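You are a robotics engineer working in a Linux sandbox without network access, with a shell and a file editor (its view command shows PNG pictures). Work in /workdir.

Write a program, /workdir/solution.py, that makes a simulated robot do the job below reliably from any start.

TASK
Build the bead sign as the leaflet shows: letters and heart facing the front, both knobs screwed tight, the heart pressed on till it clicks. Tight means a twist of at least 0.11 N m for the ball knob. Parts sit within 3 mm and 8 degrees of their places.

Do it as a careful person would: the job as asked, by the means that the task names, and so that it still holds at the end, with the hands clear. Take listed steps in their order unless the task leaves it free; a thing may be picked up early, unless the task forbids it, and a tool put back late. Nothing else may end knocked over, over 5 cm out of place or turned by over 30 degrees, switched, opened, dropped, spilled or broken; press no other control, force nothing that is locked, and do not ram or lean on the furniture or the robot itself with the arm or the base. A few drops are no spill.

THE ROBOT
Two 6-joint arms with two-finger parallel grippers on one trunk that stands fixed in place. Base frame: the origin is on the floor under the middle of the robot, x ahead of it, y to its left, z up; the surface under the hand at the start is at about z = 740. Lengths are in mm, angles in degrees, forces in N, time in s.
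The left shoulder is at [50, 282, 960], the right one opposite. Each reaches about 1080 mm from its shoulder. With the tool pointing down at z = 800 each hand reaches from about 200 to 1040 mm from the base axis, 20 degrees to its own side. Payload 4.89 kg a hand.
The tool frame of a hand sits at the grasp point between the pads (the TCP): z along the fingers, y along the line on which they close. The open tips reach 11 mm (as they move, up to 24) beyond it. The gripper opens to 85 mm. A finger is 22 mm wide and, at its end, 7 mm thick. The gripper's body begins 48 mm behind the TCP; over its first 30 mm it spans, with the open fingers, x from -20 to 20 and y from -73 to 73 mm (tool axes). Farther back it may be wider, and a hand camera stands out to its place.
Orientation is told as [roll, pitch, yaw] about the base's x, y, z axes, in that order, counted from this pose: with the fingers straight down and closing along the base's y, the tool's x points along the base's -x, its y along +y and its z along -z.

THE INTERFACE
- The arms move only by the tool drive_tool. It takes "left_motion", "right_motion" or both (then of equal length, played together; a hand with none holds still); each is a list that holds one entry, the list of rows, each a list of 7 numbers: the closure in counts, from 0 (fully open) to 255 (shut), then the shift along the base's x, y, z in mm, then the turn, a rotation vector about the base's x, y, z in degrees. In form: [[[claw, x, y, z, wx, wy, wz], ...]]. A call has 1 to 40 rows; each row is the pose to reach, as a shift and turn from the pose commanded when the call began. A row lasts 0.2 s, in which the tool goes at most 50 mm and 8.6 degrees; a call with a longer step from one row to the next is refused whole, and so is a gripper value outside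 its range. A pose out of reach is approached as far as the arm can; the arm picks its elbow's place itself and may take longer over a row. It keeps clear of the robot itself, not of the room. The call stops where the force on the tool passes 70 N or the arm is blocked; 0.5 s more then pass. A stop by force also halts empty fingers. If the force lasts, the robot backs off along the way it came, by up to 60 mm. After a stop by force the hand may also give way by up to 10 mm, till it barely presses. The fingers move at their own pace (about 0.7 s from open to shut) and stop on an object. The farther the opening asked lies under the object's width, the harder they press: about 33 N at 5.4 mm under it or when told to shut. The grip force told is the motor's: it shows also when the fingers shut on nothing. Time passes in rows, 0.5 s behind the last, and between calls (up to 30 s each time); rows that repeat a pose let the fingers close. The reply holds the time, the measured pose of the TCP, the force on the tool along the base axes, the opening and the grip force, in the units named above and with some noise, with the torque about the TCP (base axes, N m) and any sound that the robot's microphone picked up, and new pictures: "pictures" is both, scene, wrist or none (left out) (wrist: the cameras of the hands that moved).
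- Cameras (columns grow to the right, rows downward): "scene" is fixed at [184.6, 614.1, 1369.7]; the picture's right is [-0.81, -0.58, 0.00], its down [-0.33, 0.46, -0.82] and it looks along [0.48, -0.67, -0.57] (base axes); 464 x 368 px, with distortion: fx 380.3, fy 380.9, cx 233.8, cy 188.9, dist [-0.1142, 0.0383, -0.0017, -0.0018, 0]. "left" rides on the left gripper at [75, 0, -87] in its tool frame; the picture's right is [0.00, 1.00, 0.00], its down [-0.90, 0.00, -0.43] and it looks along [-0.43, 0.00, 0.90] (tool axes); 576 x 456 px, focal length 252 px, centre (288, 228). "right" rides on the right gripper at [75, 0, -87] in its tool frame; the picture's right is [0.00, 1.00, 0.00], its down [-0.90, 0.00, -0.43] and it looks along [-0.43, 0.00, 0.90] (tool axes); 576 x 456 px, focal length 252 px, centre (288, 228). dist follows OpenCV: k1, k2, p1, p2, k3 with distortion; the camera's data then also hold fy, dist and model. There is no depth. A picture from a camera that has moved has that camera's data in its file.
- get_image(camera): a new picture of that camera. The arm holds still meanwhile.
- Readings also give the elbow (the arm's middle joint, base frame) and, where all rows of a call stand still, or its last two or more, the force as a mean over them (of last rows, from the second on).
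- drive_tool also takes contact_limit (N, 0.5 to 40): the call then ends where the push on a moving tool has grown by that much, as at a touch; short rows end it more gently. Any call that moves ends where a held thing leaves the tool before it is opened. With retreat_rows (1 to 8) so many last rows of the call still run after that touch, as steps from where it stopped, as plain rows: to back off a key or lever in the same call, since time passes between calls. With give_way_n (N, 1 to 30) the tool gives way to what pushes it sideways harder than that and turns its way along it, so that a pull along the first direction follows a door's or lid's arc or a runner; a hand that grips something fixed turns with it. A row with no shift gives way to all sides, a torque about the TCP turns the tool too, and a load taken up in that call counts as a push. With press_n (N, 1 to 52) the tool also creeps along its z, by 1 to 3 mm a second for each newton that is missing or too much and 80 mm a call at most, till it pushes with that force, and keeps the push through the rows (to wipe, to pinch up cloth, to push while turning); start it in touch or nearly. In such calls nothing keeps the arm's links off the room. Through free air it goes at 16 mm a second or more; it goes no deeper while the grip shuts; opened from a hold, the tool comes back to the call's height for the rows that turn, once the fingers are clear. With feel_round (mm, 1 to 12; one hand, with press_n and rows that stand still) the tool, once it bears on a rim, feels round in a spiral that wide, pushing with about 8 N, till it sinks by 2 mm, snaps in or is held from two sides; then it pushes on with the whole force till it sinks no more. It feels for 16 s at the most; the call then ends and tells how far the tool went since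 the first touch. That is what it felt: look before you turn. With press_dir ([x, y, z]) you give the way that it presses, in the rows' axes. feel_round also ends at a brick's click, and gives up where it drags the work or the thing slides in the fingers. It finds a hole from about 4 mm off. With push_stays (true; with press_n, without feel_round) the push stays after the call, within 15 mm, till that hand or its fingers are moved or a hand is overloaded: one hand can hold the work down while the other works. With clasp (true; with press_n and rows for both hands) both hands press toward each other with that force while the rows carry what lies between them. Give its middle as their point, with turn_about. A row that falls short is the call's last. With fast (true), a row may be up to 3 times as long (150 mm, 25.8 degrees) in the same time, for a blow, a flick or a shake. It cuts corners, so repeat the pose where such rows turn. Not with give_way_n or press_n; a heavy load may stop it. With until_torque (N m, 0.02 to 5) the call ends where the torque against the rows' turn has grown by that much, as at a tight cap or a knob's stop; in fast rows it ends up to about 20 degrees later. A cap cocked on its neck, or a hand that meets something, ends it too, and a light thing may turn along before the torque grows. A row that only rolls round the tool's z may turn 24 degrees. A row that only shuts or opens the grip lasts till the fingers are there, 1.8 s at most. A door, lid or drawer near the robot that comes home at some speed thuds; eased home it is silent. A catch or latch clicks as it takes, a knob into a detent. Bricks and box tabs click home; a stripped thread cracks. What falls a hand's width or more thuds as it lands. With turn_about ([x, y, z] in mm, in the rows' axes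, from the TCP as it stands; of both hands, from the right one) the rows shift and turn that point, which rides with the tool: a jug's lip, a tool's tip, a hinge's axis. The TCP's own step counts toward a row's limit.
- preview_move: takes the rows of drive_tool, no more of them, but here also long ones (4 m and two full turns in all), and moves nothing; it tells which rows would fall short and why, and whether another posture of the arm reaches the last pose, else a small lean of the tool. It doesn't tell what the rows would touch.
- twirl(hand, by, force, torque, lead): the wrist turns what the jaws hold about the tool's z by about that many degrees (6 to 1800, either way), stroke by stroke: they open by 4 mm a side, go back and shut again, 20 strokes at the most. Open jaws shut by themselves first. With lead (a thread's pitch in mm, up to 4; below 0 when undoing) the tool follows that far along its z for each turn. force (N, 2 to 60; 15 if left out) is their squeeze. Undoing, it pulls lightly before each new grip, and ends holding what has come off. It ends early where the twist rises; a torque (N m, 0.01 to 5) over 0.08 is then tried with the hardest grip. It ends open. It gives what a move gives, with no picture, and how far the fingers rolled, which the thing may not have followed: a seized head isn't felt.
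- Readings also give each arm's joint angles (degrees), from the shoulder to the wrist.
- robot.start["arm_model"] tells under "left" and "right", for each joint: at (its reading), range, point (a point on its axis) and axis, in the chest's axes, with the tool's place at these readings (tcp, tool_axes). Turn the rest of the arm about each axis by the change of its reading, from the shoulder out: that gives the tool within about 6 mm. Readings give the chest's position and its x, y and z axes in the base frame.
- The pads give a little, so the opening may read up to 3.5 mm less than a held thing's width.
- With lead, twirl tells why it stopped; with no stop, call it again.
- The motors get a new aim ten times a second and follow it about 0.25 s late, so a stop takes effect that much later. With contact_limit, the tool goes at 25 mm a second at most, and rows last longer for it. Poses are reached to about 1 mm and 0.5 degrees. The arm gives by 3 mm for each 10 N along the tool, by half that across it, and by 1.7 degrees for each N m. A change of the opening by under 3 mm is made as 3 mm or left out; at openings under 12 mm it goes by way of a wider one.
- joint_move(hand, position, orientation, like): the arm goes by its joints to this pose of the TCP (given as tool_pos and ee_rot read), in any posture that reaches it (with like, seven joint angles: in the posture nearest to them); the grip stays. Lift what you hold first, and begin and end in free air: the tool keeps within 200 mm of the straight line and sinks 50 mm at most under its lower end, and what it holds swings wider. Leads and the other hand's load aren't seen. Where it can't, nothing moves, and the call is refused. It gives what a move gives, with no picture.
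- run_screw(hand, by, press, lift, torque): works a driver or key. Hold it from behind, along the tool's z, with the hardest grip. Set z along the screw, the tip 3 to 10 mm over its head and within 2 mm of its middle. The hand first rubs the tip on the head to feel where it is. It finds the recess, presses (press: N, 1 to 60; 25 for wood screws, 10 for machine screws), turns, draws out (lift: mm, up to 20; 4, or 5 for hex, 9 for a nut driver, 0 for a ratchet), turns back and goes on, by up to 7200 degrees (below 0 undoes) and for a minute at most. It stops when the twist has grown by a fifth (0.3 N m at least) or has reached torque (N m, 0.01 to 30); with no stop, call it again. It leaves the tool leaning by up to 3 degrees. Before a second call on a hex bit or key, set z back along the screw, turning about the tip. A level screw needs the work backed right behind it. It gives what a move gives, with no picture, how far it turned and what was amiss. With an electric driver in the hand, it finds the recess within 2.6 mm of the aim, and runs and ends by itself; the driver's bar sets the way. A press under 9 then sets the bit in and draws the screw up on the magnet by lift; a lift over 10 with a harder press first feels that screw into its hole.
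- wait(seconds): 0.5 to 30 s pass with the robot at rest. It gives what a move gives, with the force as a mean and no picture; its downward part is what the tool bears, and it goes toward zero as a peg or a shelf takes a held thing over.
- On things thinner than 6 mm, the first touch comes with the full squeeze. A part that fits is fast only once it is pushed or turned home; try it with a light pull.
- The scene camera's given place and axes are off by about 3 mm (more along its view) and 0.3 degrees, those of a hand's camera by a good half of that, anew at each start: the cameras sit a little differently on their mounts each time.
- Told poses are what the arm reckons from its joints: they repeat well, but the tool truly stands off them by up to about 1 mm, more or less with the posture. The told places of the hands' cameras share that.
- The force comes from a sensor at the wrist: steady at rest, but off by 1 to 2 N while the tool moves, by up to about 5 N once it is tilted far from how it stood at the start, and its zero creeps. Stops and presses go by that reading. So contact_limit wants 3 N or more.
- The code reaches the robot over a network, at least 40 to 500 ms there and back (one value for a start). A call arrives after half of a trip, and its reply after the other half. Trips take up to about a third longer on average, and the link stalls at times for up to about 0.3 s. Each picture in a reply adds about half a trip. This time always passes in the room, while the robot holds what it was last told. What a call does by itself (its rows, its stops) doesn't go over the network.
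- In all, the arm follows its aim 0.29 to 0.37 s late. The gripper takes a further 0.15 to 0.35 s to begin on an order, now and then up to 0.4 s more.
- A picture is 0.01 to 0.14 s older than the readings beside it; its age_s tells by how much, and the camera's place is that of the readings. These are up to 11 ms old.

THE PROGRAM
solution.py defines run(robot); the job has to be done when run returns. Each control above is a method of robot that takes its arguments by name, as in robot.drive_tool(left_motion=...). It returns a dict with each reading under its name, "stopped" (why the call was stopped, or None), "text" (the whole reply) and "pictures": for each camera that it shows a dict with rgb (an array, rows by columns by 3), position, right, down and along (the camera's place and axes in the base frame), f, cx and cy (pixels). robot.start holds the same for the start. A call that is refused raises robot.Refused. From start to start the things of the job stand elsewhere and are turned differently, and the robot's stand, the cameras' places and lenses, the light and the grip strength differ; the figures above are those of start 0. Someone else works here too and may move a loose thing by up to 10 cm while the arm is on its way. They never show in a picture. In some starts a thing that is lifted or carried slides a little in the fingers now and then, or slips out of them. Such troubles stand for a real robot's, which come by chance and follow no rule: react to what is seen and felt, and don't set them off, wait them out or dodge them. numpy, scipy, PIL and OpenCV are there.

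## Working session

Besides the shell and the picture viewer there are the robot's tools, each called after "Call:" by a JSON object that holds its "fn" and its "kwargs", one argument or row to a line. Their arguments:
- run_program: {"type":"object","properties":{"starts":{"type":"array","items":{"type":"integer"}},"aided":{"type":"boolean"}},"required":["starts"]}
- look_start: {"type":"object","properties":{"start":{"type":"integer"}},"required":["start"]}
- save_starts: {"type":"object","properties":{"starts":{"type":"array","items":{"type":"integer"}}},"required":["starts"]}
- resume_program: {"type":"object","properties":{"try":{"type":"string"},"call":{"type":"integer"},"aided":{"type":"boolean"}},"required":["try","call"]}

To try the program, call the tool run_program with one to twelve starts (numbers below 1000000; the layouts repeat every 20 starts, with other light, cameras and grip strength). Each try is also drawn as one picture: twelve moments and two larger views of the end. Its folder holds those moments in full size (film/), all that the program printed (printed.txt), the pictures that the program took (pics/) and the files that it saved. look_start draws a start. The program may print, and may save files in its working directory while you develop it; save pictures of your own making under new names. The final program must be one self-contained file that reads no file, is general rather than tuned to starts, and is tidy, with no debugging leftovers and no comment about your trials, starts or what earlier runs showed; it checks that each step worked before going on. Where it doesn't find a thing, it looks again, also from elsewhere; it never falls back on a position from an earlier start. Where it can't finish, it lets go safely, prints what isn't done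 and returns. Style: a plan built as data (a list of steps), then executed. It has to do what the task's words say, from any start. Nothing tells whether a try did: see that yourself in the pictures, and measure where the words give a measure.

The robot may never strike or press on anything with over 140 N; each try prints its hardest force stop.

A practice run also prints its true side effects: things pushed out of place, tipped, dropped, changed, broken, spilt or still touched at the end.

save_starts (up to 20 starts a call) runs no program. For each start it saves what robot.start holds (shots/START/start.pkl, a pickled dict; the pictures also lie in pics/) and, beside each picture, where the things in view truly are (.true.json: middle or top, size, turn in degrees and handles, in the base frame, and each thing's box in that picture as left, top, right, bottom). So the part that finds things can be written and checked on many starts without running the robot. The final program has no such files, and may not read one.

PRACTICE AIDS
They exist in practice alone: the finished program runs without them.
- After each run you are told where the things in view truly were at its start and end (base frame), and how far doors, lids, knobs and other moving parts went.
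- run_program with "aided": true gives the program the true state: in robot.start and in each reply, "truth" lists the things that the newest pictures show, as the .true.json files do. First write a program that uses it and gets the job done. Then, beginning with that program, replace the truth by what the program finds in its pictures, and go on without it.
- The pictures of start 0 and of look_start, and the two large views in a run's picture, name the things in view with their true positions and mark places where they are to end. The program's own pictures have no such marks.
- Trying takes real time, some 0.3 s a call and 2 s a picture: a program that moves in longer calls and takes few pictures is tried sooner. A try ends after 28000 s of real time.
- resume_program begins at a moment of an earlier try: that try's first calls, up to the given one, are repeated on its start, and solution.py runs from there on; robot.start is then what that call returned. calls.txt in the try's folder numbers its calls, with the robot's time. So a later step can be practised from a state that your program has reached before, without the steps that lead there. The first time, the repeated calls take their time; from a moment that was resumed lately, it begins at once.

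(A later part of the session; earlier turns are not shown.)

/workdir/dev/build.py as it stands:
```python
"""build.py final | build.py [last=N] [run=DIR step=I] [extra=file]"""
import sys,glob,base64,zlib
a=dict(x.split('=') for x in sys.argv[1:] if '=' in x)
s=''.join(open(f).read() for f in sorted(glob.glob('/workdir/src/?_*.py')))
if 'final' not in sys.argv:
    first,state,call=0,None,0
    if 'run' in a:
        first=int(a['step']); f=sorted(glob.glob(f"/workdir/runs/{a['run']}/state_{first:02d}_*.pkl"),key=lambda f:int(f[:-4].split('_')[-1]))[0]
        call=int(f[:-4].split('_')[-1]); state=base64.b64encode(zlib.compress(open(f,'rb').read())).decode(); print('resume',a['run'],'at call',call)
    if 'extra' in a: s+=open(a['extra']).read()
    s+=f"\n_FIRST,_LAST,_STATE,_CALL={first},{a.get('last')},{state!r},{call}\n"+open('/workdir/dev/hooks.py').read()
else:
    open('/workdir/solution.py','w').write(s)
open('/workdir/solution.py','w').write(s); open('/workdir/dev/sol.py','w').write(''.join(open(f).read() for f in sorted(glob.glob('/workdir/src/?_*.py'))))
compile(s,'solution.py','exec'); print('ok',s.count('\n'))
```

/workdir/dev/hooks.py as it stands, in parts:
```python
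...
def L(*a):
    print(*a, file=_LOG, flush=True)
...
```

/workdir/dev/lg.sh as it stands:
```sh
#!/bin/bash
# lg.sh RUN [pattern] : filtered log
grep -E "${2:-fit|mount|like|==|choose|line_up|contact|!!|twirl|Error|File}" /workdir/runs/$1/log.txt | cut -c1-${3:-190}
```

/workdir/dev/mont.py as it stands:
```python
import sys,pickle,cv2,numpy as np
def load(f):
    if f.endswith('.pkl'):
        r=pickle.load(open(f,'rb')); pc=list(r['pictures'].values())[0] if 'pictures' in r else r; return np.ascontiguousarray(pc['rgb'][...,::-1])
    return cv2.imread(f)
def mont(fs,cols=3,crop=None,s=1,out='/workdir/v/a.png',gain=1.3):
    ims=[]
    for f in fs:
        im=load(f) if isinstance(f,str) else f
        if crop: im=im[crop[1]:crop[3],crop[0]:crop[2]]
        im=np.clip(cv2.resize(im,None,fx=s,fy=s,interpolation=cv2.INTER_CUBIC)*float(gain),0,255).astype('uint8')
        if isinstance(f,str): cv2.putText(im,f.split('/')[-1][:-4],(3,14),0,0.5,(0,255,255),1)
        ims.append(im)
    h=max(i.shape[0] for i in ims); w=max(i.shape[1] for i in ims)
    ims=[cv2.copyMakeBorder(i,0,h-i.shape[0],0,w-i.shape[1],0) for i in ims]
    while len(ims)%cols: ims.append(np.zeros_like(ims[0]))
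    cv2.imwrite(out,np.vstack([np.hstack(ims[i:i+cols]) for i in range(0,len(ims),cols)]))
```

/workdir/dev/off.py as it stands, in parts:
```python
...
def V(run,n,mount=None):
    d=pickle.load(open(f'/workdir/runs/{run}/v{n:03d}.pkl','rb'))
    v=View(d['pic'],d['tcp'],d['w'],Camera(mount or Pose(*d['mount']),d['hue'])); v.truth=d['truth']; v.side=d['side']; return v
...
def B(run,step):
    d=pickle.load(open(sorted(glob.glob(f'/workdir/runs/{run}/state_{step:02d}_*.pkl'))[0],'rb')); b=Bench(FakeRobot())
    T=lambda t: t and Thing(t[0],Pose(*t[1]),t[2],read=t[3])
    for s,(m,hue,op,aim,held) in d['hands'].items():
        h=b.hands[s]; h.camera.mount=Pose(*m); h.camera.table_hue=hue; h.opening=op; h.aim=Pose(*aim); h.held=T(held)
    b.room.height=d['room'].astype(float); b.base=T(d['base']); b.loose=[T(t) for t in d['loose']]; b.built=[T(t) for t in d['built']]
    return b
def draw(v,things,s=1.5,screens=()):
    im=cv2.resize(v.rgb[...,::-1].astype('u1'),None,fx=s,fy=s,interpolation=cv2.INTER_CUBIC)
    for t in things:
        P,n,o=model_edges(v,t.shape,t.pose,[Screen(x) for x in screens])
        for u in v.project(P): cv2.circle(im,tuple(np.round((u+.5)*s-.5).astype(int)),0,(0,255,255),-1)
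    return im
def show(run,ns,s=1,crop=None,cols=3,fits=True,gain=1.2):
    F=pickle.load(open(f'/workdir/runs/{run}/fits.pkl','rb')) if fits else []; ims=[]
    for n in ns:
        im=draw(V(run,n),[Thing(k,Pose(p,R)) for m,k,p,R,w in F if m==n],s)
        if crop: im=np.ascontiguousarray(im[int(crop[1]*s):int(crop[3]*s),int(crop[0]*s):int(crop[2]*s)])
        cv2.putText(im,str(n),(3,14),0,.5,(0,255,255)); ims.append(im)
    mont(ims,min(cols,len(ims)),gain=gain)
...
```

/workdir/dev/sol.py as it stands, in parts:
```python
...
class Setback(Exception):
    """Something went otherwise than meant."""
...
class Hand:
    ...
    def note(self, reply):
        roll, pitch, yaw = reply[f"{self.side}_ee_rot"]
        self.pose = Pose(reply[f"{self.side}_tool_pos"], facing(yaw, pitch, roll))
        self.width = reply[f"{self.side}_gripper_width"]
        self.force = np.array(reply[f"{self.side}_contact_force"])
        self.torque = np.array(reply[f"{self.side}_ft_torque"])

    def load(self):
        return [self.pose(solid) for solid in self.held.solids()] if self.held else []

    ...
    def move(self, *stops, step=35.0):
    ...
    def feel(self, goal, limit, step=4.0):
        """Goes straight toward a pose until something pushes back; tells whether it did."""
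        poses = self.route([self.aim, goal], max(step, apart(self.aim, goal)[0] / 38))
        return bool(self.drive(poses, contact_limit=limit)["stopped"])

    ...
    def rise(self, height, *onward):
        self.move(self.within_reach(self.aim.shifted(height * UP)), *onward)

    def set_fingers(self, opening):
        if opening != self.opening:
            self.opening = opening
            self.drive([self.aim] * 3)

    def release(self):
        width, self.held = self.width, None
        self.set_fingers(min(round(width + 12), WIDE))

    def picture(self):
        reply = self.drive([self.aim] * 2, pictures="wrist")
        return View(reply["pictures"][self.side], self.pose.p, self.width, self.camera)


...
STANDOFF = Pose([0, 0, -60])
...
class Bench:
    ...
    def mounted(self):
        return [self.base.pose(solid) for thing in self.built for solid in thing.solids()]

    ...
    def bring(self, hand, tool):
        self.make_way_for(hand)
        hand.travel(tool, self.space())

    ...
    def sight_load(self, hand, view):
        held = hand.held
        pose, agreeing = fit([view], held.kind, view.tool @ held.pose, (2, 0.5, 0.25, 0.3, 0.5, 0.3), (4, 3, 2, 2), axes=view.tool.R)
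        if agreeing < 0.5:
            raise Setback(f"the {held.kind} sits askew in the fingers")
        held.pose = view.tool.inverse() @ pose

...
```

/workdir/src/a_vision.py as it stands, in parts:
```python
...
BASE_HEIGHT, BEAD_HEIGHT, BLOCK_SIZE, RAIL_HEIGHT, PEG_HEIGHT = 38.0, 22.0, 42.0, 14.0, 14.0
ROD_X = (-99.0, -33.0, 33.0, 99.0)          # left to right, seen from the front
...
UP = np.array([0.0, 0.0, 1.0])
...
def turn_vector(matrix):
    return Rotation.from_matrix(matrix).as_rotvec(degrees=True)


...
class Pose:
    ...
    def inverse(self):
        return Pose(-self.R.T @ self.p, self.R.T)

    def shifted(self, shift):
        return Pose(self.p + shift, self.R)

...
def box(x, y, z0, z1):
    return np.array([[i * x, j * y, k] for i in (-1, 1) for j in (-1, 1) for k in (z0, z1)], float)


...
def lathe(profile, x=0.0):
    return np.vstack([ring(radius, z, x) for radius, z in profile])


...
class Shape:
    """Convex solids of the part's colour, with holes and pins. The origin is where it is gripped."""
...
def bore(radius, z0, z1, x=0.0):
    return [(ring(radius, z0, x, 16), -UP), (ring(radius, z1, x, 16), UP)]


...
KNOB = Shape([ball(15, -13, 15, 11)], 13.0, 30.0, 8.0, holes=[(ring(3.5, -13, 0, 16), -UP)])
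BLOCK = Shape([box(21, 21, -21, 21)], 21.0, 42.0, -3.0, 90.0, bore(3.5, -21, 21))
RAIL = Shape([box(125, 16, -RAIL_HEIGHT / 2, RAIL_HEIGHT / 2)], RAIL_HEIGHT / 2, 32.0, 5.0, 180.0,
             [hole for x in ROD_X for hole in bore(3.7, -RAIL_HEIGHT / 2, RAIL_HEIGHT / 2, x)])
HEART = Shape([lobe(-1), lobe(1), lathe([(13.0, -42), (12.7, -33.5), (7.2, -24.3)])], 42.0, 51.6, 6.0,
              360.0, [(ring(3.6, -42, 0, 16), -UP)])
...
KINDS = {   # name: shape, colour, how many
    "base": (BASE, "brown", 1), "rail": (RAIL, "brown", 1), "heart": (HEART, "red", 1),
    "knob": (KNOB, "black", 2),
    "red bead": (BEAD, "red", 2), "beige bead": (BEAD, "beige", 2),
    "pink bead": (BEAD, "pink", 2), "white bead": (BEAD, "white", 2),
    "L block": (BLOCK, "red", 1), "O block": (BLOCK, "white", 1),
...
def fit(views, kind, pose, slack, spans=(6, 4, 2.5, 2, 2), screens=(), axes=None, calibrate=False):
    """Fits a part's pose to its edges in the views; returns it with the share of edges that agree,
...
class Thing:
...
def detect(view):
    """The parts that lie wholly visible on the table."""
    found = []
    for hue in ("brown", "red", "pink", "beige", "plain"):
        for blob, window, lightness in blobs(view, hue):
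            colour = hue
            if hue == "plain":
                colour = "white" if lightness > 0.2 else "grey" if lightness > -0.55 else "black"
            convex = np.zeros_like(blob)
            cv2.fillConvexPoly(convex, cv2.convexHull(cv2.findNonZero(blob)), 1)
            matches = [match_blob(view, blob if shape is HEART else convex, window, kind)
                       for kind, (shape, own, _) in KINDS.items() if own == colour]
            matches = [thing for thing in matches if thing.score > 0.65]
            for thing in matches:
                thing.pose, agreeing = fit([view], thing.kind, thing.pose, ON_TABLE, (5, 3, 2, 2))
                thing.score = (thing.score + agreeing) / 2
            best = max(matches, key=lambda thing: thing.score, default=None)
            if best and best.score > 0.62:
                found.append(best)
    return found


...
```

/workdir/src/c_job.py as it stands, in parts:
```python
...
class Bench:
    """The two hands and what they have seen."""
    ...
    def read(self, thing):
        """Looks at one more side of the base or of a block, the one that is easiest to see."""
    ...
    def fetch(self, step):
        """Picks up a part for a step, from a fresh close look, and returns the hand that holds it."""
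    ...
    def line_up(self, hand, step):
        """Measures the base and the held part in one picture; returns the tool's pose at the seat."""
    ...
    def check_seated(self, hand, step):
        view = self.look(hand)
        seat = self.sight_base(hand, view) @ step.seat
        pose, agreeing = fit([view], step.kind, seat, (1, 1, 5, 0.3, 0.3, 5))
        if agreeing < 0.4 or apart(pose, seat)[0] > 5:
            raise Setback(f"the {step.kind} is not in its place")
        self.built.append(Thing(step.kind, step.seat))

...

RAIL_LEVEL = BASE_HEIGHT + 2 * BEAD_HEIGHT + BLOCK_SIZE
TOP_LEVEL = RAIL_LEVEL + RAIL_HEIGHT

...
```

View /workdir/v/a.png

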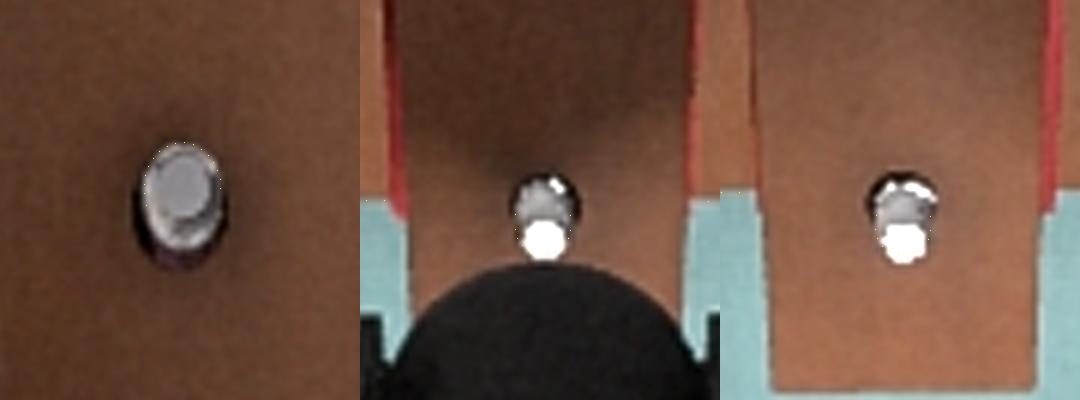

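```bash
cd /workdir
python3 - <<'E'
p='/workdir/src/c_job.py'; s=open(p).read()
s=s.replace("RAIL_LEVEL = BASE_HEIGHT + 2 * BEAD_HEIGHT + BLOCK_SIZE\n","RAIL_LEVEL = BASE_HEIGHT + 2 * BEAD_HEIGHT + BLOCK_SIZE + 1\n")
open(p,'w').write(s)
E
cat > dev/x2.py <<'E'

def _screw(self, step):
    hand = self.fetch(step)
    seat = self.line_up(hand, step)
    tool = seat @ hand.held.pose.inverse()
    ref=None
    for d in [(0,4.5),(0,0),(-1,0),(1,0),(0,1),(0,-1),(-2,0)]:
        trial = tool @ Pose([*d,0])
        hand.move(trial.shifted((step.entry + 4) * UP))
        st=hand.feel(trial.shifted(-1 * UP), 3, 1)
        L('PROBE',d,st,np.round(hand.pose.p-tool.p,1),hand.force)
        if ref is None: ref=hand.pose.p[2]
        if hand.pose.p[2]<ref-1.2: break
        hand.move(hand.aim.shifted((tool.p[2]+step.entry+3-hand.aim.p[2])*UP))
    else: raise Setback('no')
    hand.held=None
    for i in range(8):
        r=self.robot.twirl(hand=hand.side,by=420,force=15,torque=0.16,lead=1.0)
        hand.note(r); hand.aim=hand.pose; L('TW',r['stopped'],hand.pose.p-tool.p, hand.torque)
        if r['stopped']: break
    hand.opening=round(hand.width); hand.set_fingers(46)
    hand.move(tool.shifted(step.hover * UP))
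    self.check_seated(hand, step)
PLAN=[(_screw,s[1]) if s[0] is Bench.screw_on else s for s in PLAN]
E
python3 dev/build.py last=19 run=014_start0 step=17 extra=dev/x2.py
```

```text
resume 014_start0 at call 286
ok 1366
```

Call:
{"fn": "resume_program", "kwargs": {
  "try": "runs/014_start0",
  "call": 286,
  "aided": true
}}

```text
start 0: the program ran to its end; ended at 1104 s after 48 calls; force stops 0; side effects: none; picture: runs/015_start0/film.png
truly, at the start (base frame, mm): sign base middle [659.0, -60.0, 814.0], turned -90.0 degrees; red sign bead middle [572.0, -257.0, 751.0], turned -72.0 degrees; beige sign bead middle [644.0, -390.0, 751.0], turned -125.0 degrees; beige sign bead middle [766.0, -271.0, 751.0], turned -108.0 degrees; red sign bead middle [568.0, -182.0, 751.0], turned -107.0 degrees; pink sign bead middle [488.0, -371.0, 751.0], turned -81.0 degrees; white sign bead middle [645.0, -248.0, 751.0], turned -95.0 degrees; white sign bead middle [683.0, -332.0, 751.0], turned -73.0 degrees; pink sign bead middle [575.0, -316.0, 751.0], turned -127.0 degrees; red letter block middle [512.0, 55.0, 761.0], turned 169.0 degrees; white letter block middle [782.0, -72.0, 761.0], turned 121.0 degrees; pink letter block middle [528.0, 236.0, 761.0], turned 140.0 degrees; grey letter block middle [831.0, 256.0, 761.0], turned -133.0 degrees; top rail middle [517.0, -175.0, 754.0], turned 88.0 degrees; ball knob middle [771.0, -192.0, 754.0], turned -107.0 degrees; ball knob middle [803.0, -330.0, 754.0], turned -159.0 degrees
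truly, at the end (base frame, mm): sign base middle [659.0, -59.0, 814.0], turned -90.0 degrees; red sign bead middle [659.0, -158.0, 789.0], turned 23.0 degrees; beige sign bead middle [659.0, -92.0, 789.0], turned -16.0 degrees; beige sign bead middle [659.0, -26.0, 789.0], turned -16.0 degrees; red sign bead middle [659.0, 40.0, 789.0], turned -11.0 degrees; pink sign bead middle [659.0, -158.0, 854.0], turned 25.0 degrees; white sign bead middle [659.0, -93.0, 854.0], turned 18.0 degrees; pink sign bead middle [659.0, 39.0, 854.0], turned -35.0 degrees; red letter block middle [660.0, 40.0, 821.0], turned -90.0 degrees; white letter block middle [659.0, -26.0, 821.0], turned -90.0 degrees; pink letter block middle [659.0, -93.0, 821.0], turned -90.0 degrees; grey letter block middle [659.0, -159.0, 821.0], turned -90.0 degrees; top rail middle [659.0, -59.0, 879.0], turned 90.0 degrees; ball knob middle [659.0, 40.0, 893.0], turned -80.0 degrees; ball knob middle [658.0, -158.0, 893.0], turned -88.0 degrees; heart topper middle [765.0, 174.0, 750.0], turned -15.0 degrees
calls 334 clock 1103.7 cpu 3 setbacks None
```

```bash
cd /workdir; dev/lg.sh 015_start0 "fit|==|PROBE|twirl|!!" 260 | sed -e "s/{'hand.*1.0}//"; python3 - <<'E'
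import sys; sys.path.insert(0,'dev')
from off import *
print(V('015_start0',6).truth[:1], [t for t in V('015_start0',6).truth if 'knob' in t['name']])
E
```

```text
== step 17 _screw (Seat(kind='knob', x=-99.0, z=139.0, tip=147.0, yaw=0.0),) call 286 t0
   fit[sight_load] knob v2 ag 0.64 d[0.82, 0.07, -0.25] w[-0.01, 0.03, 0.01] -> [659.8  38.3 925.2] r[ -0.1  -0.1 -90.1]
   fit[sight_base] base v2 ag 0.86 d[0.69, 0.01, -0.96] w[0.11, -0.09, -0.01] -> [660.7 -59.8 739. ] r[  0.1   0.1 -89.9]
PROBE (0, 4.5) True [-4.6  0.1  9.6] [ 0.3 -0.4  0.2]
PROBE (0, 0) True [-0.1  0.4  7. ] [-0.1  0.2  0.5]
   #301 t723 twirl r n0  p[660.4  39.6 912.5] r[ 0.4 -0.2 30.6] F[-0.1 -0.5 -0.3] Tz-0.010 w44.1 fingers rolled: 420.0 | strokes: 4
   #302 t754 twirl r n0  p[660.1  39.2 911.8] r[  1.    0.2 -29.4] F[-0.2  0.  -0.2] Tz-0.010 w44.1 fingers rolled: 420.0 | strokes: 4
   #303 t786 twirl r n0  p[659.6  39.4 910.3] r[  0.5   0.9 -89.1] F[-0.1 -0.1 -0.7] Tz0.000 w44.1 fingers rolled: 420.0 | strokes: 4
   #304 t825 twirl r n0  p[659.8  39.4 909.9] r[ 1.2 -0.7 30.7] F[-0.2  0.1 -0.2] Tz-0.010 w44.1 fingers rolled: 420.0 | strokes: 4
   #305 t856 twirl r n0  p[659.4  39.1 908.4] r[  1.8   0.8 -28.6] F[-0.2  0.1 -0.2] Tz-0.010 w44.1 fingers rolled: 420.0 | strokes: 4
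   #306 t873 twirl r n0  p[659.4  39.2 908.1] r[  1.6   1.  -35.1] F[ 0.1  0.  -0.3] Tz-0.020 w43.7 fingers rolled: 60.0 | strokes: 2 | stopped: the twist at the wrist rose to the torque ask
   fit[sight_base] base v3 ag 0.74 d[-0.48, 0.2, -0.57] w[0.02, 0.09, 0.02] -> [660.2 -59.6 739.4] r[ -0.1   0.  -89.9]
   fit[check_seated] knob v3 ag 0.55 d[-0.52, -1.25, 2.46] w[0.01, -0.01, -0.88] -> [659.8  38.1 893.9] r[ -0.1   0.  -90.8]
== step 18 _screw (Seat(kind='knob', x=99.0, z=139.0, tip=147.0, yaw=0.0),) call 310 t881
   fit[sight_load] knob v5 ag 0.59 d[1.01, 0.08, -0.26] w[-0.01, 0.02, 0.01] -> [ 660.2 -159.9  925.1] r[  0.2  -0.  -90.1]
   fit[sight_base] base v5 ag 0.73 d[-0.79, 0.78, -1.31] w[-0.18, 0.0, 0.05] -> [659.4 -58.8 738.7] r[ -0.   -0.2 -89.9]
PROBE (0, 4.5) True [-4.7  0.2  9.8] [0.4 0.2 0.7]
PROBE (0, 0) True [-0.5 -0.2  7.5] [0.1 0.1 0.3]
   #325 t941 twirl r n0  p[ 659.1 -158.   912.3] r[ 0.3  0.2 30.1] F[ 0.2 -0.1 -0.2] Tz-0.010 w44.1 fingers rolled: 420.0 | strokes: 4
   #326 t973 twirl r n0  p[ 659.3 -157.7  911.8] r[ -0.7   0.9 -30.2] F[ 0.3  0.2 -0.5] Tz-0.010 w44.1 fingers rolled: 420.0 | strokes: 4
   #327 t1004 twirl r n0  p[ 659.5 -157.9  911.1] r[ -1.1   0.1 -90.1] F[-0.1  0.3  0. ] Tz0.000 w44.1 fingers rolled: 420.0 | strokes: 4
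   #328 t1044 twirl r n0  p[ 659.3 -158.   909.7] r[ 0.4  1.2 30.3] F[-0.1  0.4 -0.4] Tz-0.020 w44.1 fingers rolled: 420.0 | strokes: 4
   #329 t1075 twirl r n0  p[ 659.7 -157.8  908.2] r[ -1.3   1.1 -30. ] F[ 0.   0.2 -0.3] Tz-0.020 w44.1 fingers rolled: 420.0 | strokes: 4
   #330 t1092 twirl r n0  p[ 659.6 -157.9  907.7] r[  -0.8   -1.6 -118.5] F[-0.1  0.  -0.4] Tz0.000 w44.1 fingers rolled: 61.0 | strokes: 3 | stopped: the twist at the wrist rose to the torq
   fit[sight_base] base v6 ag 0.88 d[-0.06, 0.34, -0.45] w[-0.23, -0.0, -0.05] -> [659.4 -58.5 739.6] r[  0.   -0.2 -89.9]
   fit[check_seated] knob v6 ag 0.51 d[-0.3, -2.29, 1.6] w[0.01, -0.0, 1.23] -> [ 659.2 -159.2  893.5] r[  0.   -0.2 -88.7]
[{'name': 'sign base', 'centre': [659.0, -59.0, 814.0], 'size': [300.0, 90.0, 147.0], 'yaw': -90.0, 'tilt': 0, 'foot_top_z': [740.0, 887.0]}] [{'name': 'ball knob', 'centre': [658.0, -158.0, 893.0], 'size': [30.0, 30.0, 28.0], 'yaw': -88.0, 'tilt': 0, 'foot_top_z': [879.0, 907.0]}]
```

```bash
cd /workdir && grep -E "#(306|330) " runs/015_start0/log.txt | cut -c150-600; cat > solution.py <<'E'
import numpy as np
def run(robot):
    def go(c,a,n=3,**k):
        r=robot.drive_tool(right_motion=[[[c,0,0,0,0,0,a]]*n],**k); return r
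    def rep(tag,r):
        t=[x for x in r.get('truth',[]) if x['name'] in('ball knob','sign base')]
        print(tag,r['right_ee_rot'][2],'Tz',r['right_ft_torque'][2],[(x['yaw']) for x in t],r.get('heard'),r['stopped'])
    rep('shut',go(255,0,pictures='wrist'))
    for i in range(14):
        rep(i,go(255,-1.5,pictures='wrist'))
E
```

```text
-0.3] Tz-0.020 w43.7 fingers rolled: 60.0 | strokes: 2 | stopped: the twist at the wrist rose to the torque asked for
1  0.  -0.4] Tz0.000 w44.1 fingers rolled: 61.0 | strokes: 3 | stopped: the twist at the wrist rose to the torque asked for
```

Call:
{"fn": "resume_program", "kwargs": {
  "try": "runs/015_start0",
  "call": 330,
  "aided": true
}}

```text
start 0: the program ran to its end; ended at 1113 s after 15 calls; force stops 0; side effects: ls knob1 is still touched; picture: runs/016_start0/film.png
truly, at the start (base frame, mm): sign base middle [659.0, -60.0, 814.0], turned -90.0 degrees; red sign bead middle [572.0, -257.0, 751.0], turned -72.0 degrees; beige sign bead middle [644.0, -390.0, 751.0], turned -125.0 degrees; beige sign bead middle [766.0, -271.0, 751.0], turned -108.0 degrees; red sign bead middle [568.0, -182.0, 751.0], turned -107.0 degrees; pink sign bead middle [488.0, -371.0, 751.0], turned -81.0 degrees; white sign bead middle [645.0, -248.0, 751.0], turned -95.0 degrees; white sign bead middle [683.0, -332.0, 751.0], turned -73.0 degrees; pink sign bead middle [575.0, -316.0, 751.0], turned -127.0 degrees; red letter block middle [512.0, 55.0, 761.0], turned 169.0 degrees; white letter block middle [782.0, -72.0, 761.0], turned 121.0 degrees; pink letter block middle [528.0, 236.0, 761.0], turned 140.0 degrees; grey letter block middle [831.0, 256.0, 761.0], turned -133.0 degrees; top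 rail middle [517.0, -175.0, 754.0], turned 88.0 degrees; ball knob middle [771.0, -192.0, 754.0], turned -107.0 degrees; ball knob middle [803.0, -330.0, 754.0], turned -159.0 degrees
truly, at the end (base frame, mm): sign base middle [659.0, -59.0, 814.0], turned -90.0 degrees; red sign bead middle [659.0, -158.0, 789.0], turned 23.0 degrees; beige sign bead middle [659.0, -92.0, 789.0], turned -16.0 degrees; beige sign bead middle [659.0, -26.0, 789.0], turned -16.0 degrees; red sign bead middle [659.0, 40.0, 789.0], turned -11.0 degrees; pink sign bead middle [659.0, -158.0, 854.0], turned 25.0 degrees; white sign bead middle [659.0, -26.0, 853.0], turned -81.0 degrees; white sign bead middle [659.0, -93.0, 854.0], turned 18.0 degrees; pink sign bead middle [659.0, 39.0, 854.0], turned -35.0 degrees; red letter block middle [660.0, 40.0, 821.0], turned -90.0 degrees; white letter block middle [659.0, -26.0, 821.0], turned -90.0 degrees; pink letter block middle [659.0, -93.0, 821.0], turned -90.0 degrees; grey letter block middle [659.0, -159.0, 821.0], turned -90.0 degrees; top rail middle [659.0, -59.0, 879.0], turned 90.0 degrees; ball knob middle [659.0, 40.0, 893.0], turned -80.0 degrees; ball knob middle [658.0, -158.0, 893.0], turned -101.0 degrees
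shut -118.5 Tz -0.01 [-90.0, -88.0] None None
0 -119.9 Tz 0.13 [-90.0, -89.0] None None
1 -121.5 Tz 0.14 [-90.0, -90.0] None None
2 -122.7 Tz 0.11 [-90.0, -91.0] None None
3 -124.2 Tz 0.19 [-90.0, -92.0] None None
4 -126.1 Tz 0.19 [-90.0, -94.0] None None
5 -127.3 Tz 0.16 [-90.0, -95.0] None None
6 -128.9 Tz 0.2 [-90.0, -96.0] None None
7 -130.1 Tz 0.18 [-90.0, -97.0] None None
8 -131.8 Tz 0.17 [-90.0, -98.0] None None
9 -133.4 Tz 0.25 [-90.0, -99.0] None None
10 -134.5 Tz 0.16 [-90.0, -99.0] None None
11 -136.2 Tz 0.27 [-90.0, -100.0] None None
12 -137.5 Tz 0.23 [-90.0, -101.0] None None
13 -139.1 Tz 0.23 [-90.0, -101.0] None None
```

```bash
cd /workdir
cat > dev/x3.py <<'E'

def _heart(self, step):
    self.built += [Thing('knob', s[1].seat) for s in PLAN0 if s[0] is Bench.screw_on and not [t for t in self.built if t.kind=='knob' and abs(t.pose.p[0]-s[1].x)<1]]
    self.loose = [t for t in self.loose if t.kind!='knob']
    for h in self.hands.values():
        h.aim=h.pose; h.opening=round(h.width)
    hand = self.fetch(step)
    seat = self.base.pose @ step.seat
    tool = seat @ hand.held.pose.inverse()
    self.bring(hand, tool.shifted(step.hover * UP))
    view = hand.picture()
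    try:
        self.sight_load(hand, view)
        fit([view], "base", self.base.pose, (1.5, 1.5, 1, 0.15, 0.15, 1), (3, 2.5, 2, 2), screens=self.mounted() + hand.load())
    except Setback: pass
    tool = seat @ hand.held.pose.inverse()
    X,Y=seat.R[:,0],seat.R[:,1]
    for d in [(0,7),(0,3),(0,-3),(3,0),(-3,0),(0,0)]:
        trial = tool.shifted(d[0]*X+d[1]*Y)
        hand.move(trial.shifted((step.entry + 4) * UP))
        st=hand.feel(trial.shifted(-1 * UP), 3, 1)
        L('PROBE',d,st,np.round((hand.pose.p-tool.p)@seat.R,1),hand.force)
        if d!=(0,0): hand.rise(tool.p[2]+step.entry+3-hand.aim.p[2])
    hand.picture()
    for lim in (8,15,25,38):
        st=hand.feel(tool.shifted(-14 * UP), lim, 0.7)
        L('PUSH',lim,st,np.round((hand.pose.p-tool.p)@seat.R,1),hand.force)
        hand.picture()
        if _S['rep'].get('heard'): break
    hand.release()
    hand.move(hand.aim @ STANDOFF)
    hand.picture()
PLAN0=PLAN
PLAN=[(_heart,s[1]) if s[0] is Bench.press_on else s for s in PLAN]
E
cp runs/015_start0/state_18_310.pkl runs/015_start0/state_19_334.pkl; python3 dev/build.py last=20 run=015_start0 step=19 extra=dev/x3.py
```

```text
resume 015_start0 at call 334
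ok 1376
```

Call:
{"fn": "resume_program", "kwargs": {
  "try": "runs/015_start0",
  "call": 334,
  "aided": true
}}

```text
start 0: the program ran to its end; ended at 1227 s after 52 calls; force stops 0; side effects: ls heart is still touched; picture: runs/017_start0/film.png
truly, at the start (base frame, mm): sign base middle [659.0, -60.0, 814.0], turned -90.0 degrees; red sign bead middle [572.0, -257.0, 751.0], turned -72.0 degrees; beige sign bead middle [644.0, -390.0, 751.0], turned -125.0 degrees; beige sign bead middle [766.0, -271.0, 751.0], turned -108.0 degrees; red sign bead middle [568.0, -182.0, 751.0], turned -107.0 degrees; pink sign bead middle [488.0, -371.0, 751.0], turned -81.0 degrees; white sign bead middle [645.0, -248.0, 751.0], turned -95.0 degrees; white sign bead middle [683.0, -332.0, 751.0], turned -73.0 degrees; pink sign bead middle [575.0, -316.0, 751.0], turned -127.0 degrees; red letter block middle [512.0, 55.0, 761.0], turned 169.0 degrees; white letter block middle [782.0, -72.0, 761.0], turned 121.0 degrees; pink letter block middle [528.0, 236.0, 761.0], turned 140.0 degrees; grey letter block middle [831.0, 256.0, 761.0], turned -133.0 degrees; top rail middle [517.0, -175.0, 754.0], turned 88.0 degrees; ball knob middle [771.0, -192.0, 754.0], turned -107.0 degrees; ball knob middle [803.0, -330.0, 754.0], turned -159.0 degrees
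truly, at the end (base frame, mm): sign base middle [669.0, -62.0, 817.0], turned -91.0 degrees; red sign bead middle [665.0, -161.0, 793.0], turned 22.0 degrees; beige sign bead middle [667.0, -95.0, 793.0], turned -17.0 degrees; beige sign bead middle [667.0, -29.0, 793.0], turned -17.0 degrees; red sign bead middle [668.0, 37.0, 793.0], turned -12.0 degrees; pink sign bead middle [671.0, -161.0, 857.0], turned 24.0 degrees; white sign bead middle [674.0, -29.0, 857.0], turned -81.0 degrees; white sign bead middle [672.0, -95.0, 857.0], turned 18.0 degrees; pink sign bead middle [674.0, 36.0, 857.0], turned -36.0 degrees; red letter block middle [672.0, 37.0, 825.0], turned -91.0 degrees; white letter block middle [671.0, -29.0, 825.0], turned -91.0 degrees; pink letter block middle [669.0, -95.0, 825.0], turned -91.0 degrees; grey letter block middle [668.0, -161.0, 825.0], turned -91.0 degrees; top rail middle [675.0, -62.0, 882.0], turned 89.0 degrees; ball knob middle [678.0, 37.0, 896.0], turned -81.0 degrees; ball knob middle [675.0, -161.0, 896.0], turned -89.0 degrees
~~~^^^^^^^^^^^^^^^^^^^
  File "solution.py", line 1359, in g
    return action(b, *a)
  File "solution.py", line 1273, in _heart
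    st=hand.feel(tool.shifted(-14 * UP), lim, 0.7)
  File "solution.py", line 780, in feel
    return bool(self.drive(poses, contact_limit=limit)["stopped"])
                ~~~~~~~~~~^^^^^^^^^^^^^^^^^^^^^^^^^^^^
  File "solution.py", line 764, in drive
    raise Setback(f"the {kind} slipped out of the fingers")
<run_path>.Setback: the heart slipped out of the fingers

calls 386 clock 1227.3 cpu 3 setbacks ['#386 the heart slipped out of the fingers']
```

```bash
cd /workdir && dev/lg.sh 017_start0 "fit|==|PROBE|PUSH|choose|view|!!|#38[0-9]|heard" 200 | sed -e 's/the force on the tool changed.*//' ; python3 - <<'E'
import sys; sys.path.insert(0,'dev')
from off import *
import glob
n=len(glob.glob('runs/017_start0/v*.pkl'))
for i in range(1,n+1): print(i,[(t['centre'],t['size'],t['yaw'],t['tilt'],t['foot_top_z']) for t in V('017_start0',i).truth if 'heart' in t['name']])
show('017_start0',range(max(1,n-5),n+1),s=1,crop=(90,30,490,420),cols=3)
E
```

```text
== step 19 _heart (Seat(kind='heart', x=0, z=139.0, tip=153.0, yaw=90),) call 334 t0
  choose heart [761.2 162.  748.1] r[-180.    81.5   74.9] cost 10.5 left pick [761.2 162.  763.2] r[ 0.   0.  74.8] direct False
   view 1
  choose heart [761.3 160.9 747.8] r[-180.    81.5   74.6] cost 10.0 left pick [761.3 160.9 763.2] r[ 0.   0.  74.6] direct False
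  choose heart [492.   6. 748.] r[-180.    81.5  -90. ] cost 6.3 right pick [492.   10.6 765.9] r[ 0. 30. 90.] direct True
   view 2
  choose heart [491.8   6.9 748.3] r[-180.    81.5  -89.6] cost 5.5 right pick [491.7  11.3 765.9] r[ 0.  30.  90.4] direct True
   view 3
   fit[sight_load] heart v3 ag 0.92 d[0.97, 0.15, 0.24] w[0.03, -0.17, -0.21] -> [660.2 -59.2 952.8] r[-0.3 -0.   0.4]
   fit[_heart] base v3 ag 0.00 d[0.0, 0.0, 0.0] w[0.0, 0.0, 0.0] -> [660.2 -59.6 740. ] r[  0.    0.  -89.9]
PROBE (0, 7) True [-0.5  7.2 14.5] [0.4 0.3 0.7]
PROBE (0, 3) True [-0.2  2.2 11.9] [0.5 0.1 0.5]
PROBE (0, -3) True [-0.  -2.8 14.3] [1.2 0.6 0.7]
PROBE (3, 0) True [ 2.6  0.3 14.4] [1.1 0.8 0.6]
PROBE (-3, 0) True [-2.9  0.5  1.7] [0.9 0.7 2.1]
PROBE (0, 0) True [-0.2 -0.  13.3] [0.7 0.5 0. ]
   view 4
   #380 t1214 drive r n38 {'contact_limit': 8} p[641.3 -59.1 923.7] r[ -0.2 -68.5   0.2] F[0.  3.  0.3] Tz-0.050 w51.5 heard: snap | stopped in row 26 (right hand): 
PUSH 8 True [-1.4  0.7  0.1] [0.  3.  0.3]
   #381 t1215 drive r n2 {'pictures': 'wrist'} p[641.3 -59.1 923.7] r[ -0.2 -68.4   0.2] F[-0.5  2.7  0.3] Tz-0.040 w51.5 
   view 5
   #382 t1218 drive r n21 {'contact_limit': 15} p[641.4 -59.1 923.2] r[  0.3 -68.7  -0.2] F[-0.8  3.1  0.7] Tz-0.050 w51.5 stopped in row 13 (right hand): 
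PUSH 15 True [-1.3  0.7 -0.4] [-0.8  3.1  0.7]
   #383 t1219 drive r n2 {'pictures': 'wrist'} p[641.5 -59.1 923.3] r[  0.4 -68.5  -0.2] F[-1.4  5.2  0.7] Tz-0.120 w51.5 
   view 6
   #384 t1224 drive r n20 {'contact_limit': 25} p[642.3 -58.9 915.5] r[  1.5 -69.   -1. ] F[-0.9  4.4 13.6] Tz-0.010 w51.5 
PUSH 25 False [-0.4  0.9 -8.1] [-0.9  4.4 13.6]
   #385 t1225 drive r n2 {'pictures': 'wrist'} p[642.2 -58.8 915.1] r[  1.6 -68.9  -1.1] F[-1.2  4.3 13. ] Tz0.010 w51.1 
   view 7
   #386 t1227 drive r n9 {'contact_limit': 38} p[643.4 -61.4 905.8] r[  1.  -67.6  -1.1] F[-1.8  0.2  0.3] Tz-0.060 w0.0 heard: pop | stopped in row 7 (right hand): the held thing left the tool; the c
!! SETBACK the heart slipped out of the fingers
1 [([765.0, 174.0, 750.0], [52.0, 26.0, 56.0], -15.0, 98, [733.0, 767.0])]
2 [([492.0, -8.0, 750.0], [52.0, 26.0, 56.0], -180.0, 98, [733.0, 767.0])]
3 [([660.0, -60.0, 938.0], [52.0, 26.0, 56.0], 90.0, 0, [910.0, 966.0])]
4 [([660.0, -60.0, 920.0], [52.0, 26.0, 56.0], 90.0, 1, [892.0, 949.0])]
5 []
6 []
7 []
```

View /workdir/v/a.png

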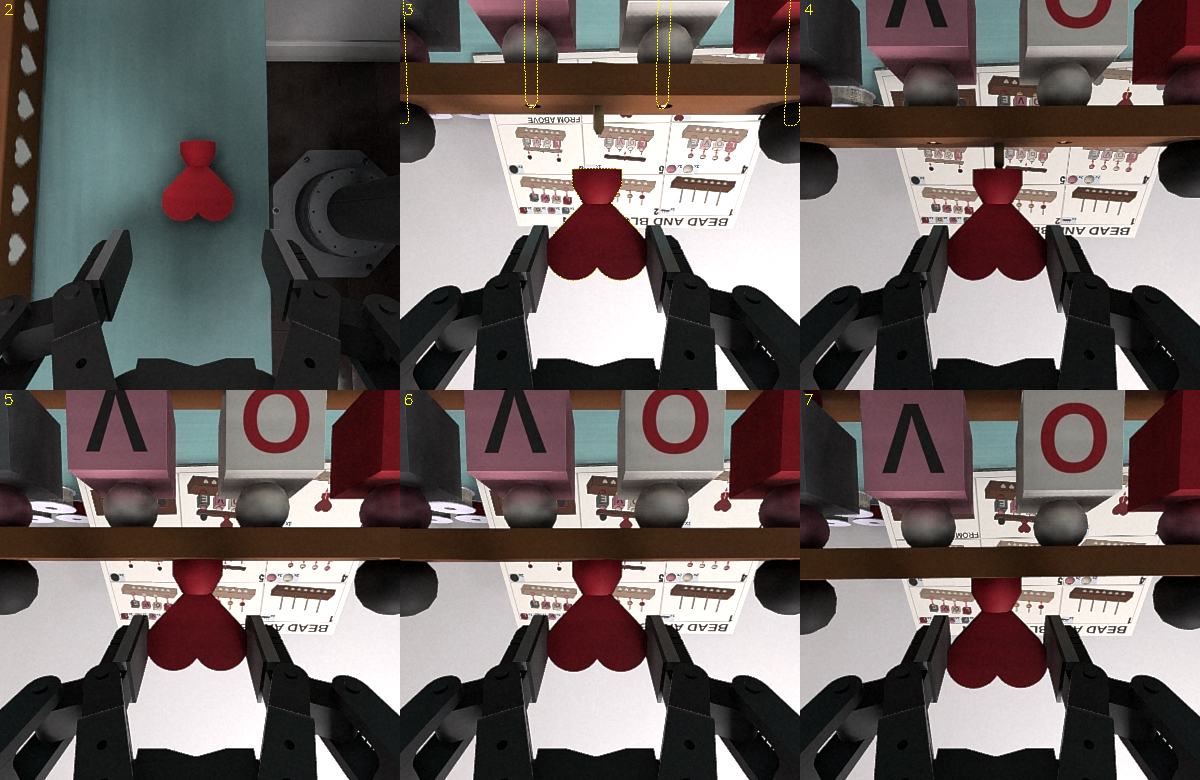

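```bash
cd /workdir
python3 - <<'E'
p='/workdir/src/a_vision.py'; s=open(p).read()
s=s.replace('''RAIL = Shape([box(125, 16, -RAIL_HEIGHT / 2, RAIL_HEIGHT / 2)], RAIL_HEIGHT / 2, 32.0, 5.0, 180.0,
             [hole for x in ROD_X for hole in bore(3.7, -RAIL_HEIGHT / 2, RAIL_HEIGHT / 2, x)])
''','''RAIL = Shape([box(125, 16, -7, 7)], 7.0, 32.0, 5.0, 180.0, [hole for x in ROD_X for hole in bore(3.7, -7, 7, x)])
PEG = lathe([(3, 7), (3, 18), (2.2, 20.2), (0.8, 21)])
CROWN = Shape(RAIL.solids, 7.0, 32.0, 5.0, 180.0,   # the rail with its peg and both knobs
              pins=[PEG] + [KNOB.points + (x, 0, 20) for x in ROD_X[::3]])
''')
s=s.replace('''    "knob": (KNOB, "black", 2),
''','''    "knob": (KNOB, "black", 2), "crown": (CROWN, "brown", 0),
''')
s=s.replace('''for kind, (shape, own, _) in KINDS.items() if own == colour]''','''for kind, (shape, own, count) in KINDS.items() if own == colour and count]''')
open(p,'w').write(s)
E
python3 dev/build.py; python3 - <<'E'
import sys,time; sys.path.insert(0,'/workdir/dev')
from off import *
b=B('017_start0',19); ims=[]
for n in (3,4):
    v=V('017_start0',n); s=b.base.pose@Pose([0,0,132])
    h,ag2=fit([v],'heart',v.tool@(V('017_start0',3).tool.inverse()@Pose([660.2,-59.2,952.8])),(2,.5,.25,.3,.5,.3),(4,3,2,2),axes=v.tool.R)
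    p,ag=fit([v],'crown',s,(2,2,1.5,.3,.3,.7),(6,4,3,2,2),screens=[h(x) for x in HEART.solids])
    print(s.p,p.p,turn_vector(p.R@s.R.T),ag,h.p,h([0,0,-42]),ag2,v.tool.p)
    ims.append(draw(v,[Thing('crown',p),Thing('heart',h)],2)[:600])
mont(ims,1,gain=1.1)
E
```

```text
ok 1344
[660.22 -59.59 872.  ] [659.48 -59.1  872.44] [-0.26 -0.92 -0.22] 0.5624596873394823 [660.4  -59.15 952.83] [660.53 -59.36 910.83] 0.9254802241381392 [642.7 -59.4 955.4]
[660.22 -59.59 872.  ] [659.64 -59.13 872.45] [-0.24 -1.45 -0.09] 0.5915976535006728 [660.2  -59.53 934.67] [660.42 -59.24 892.67] 0.8876089961456834 [642.5 -59.7 937.1]
```

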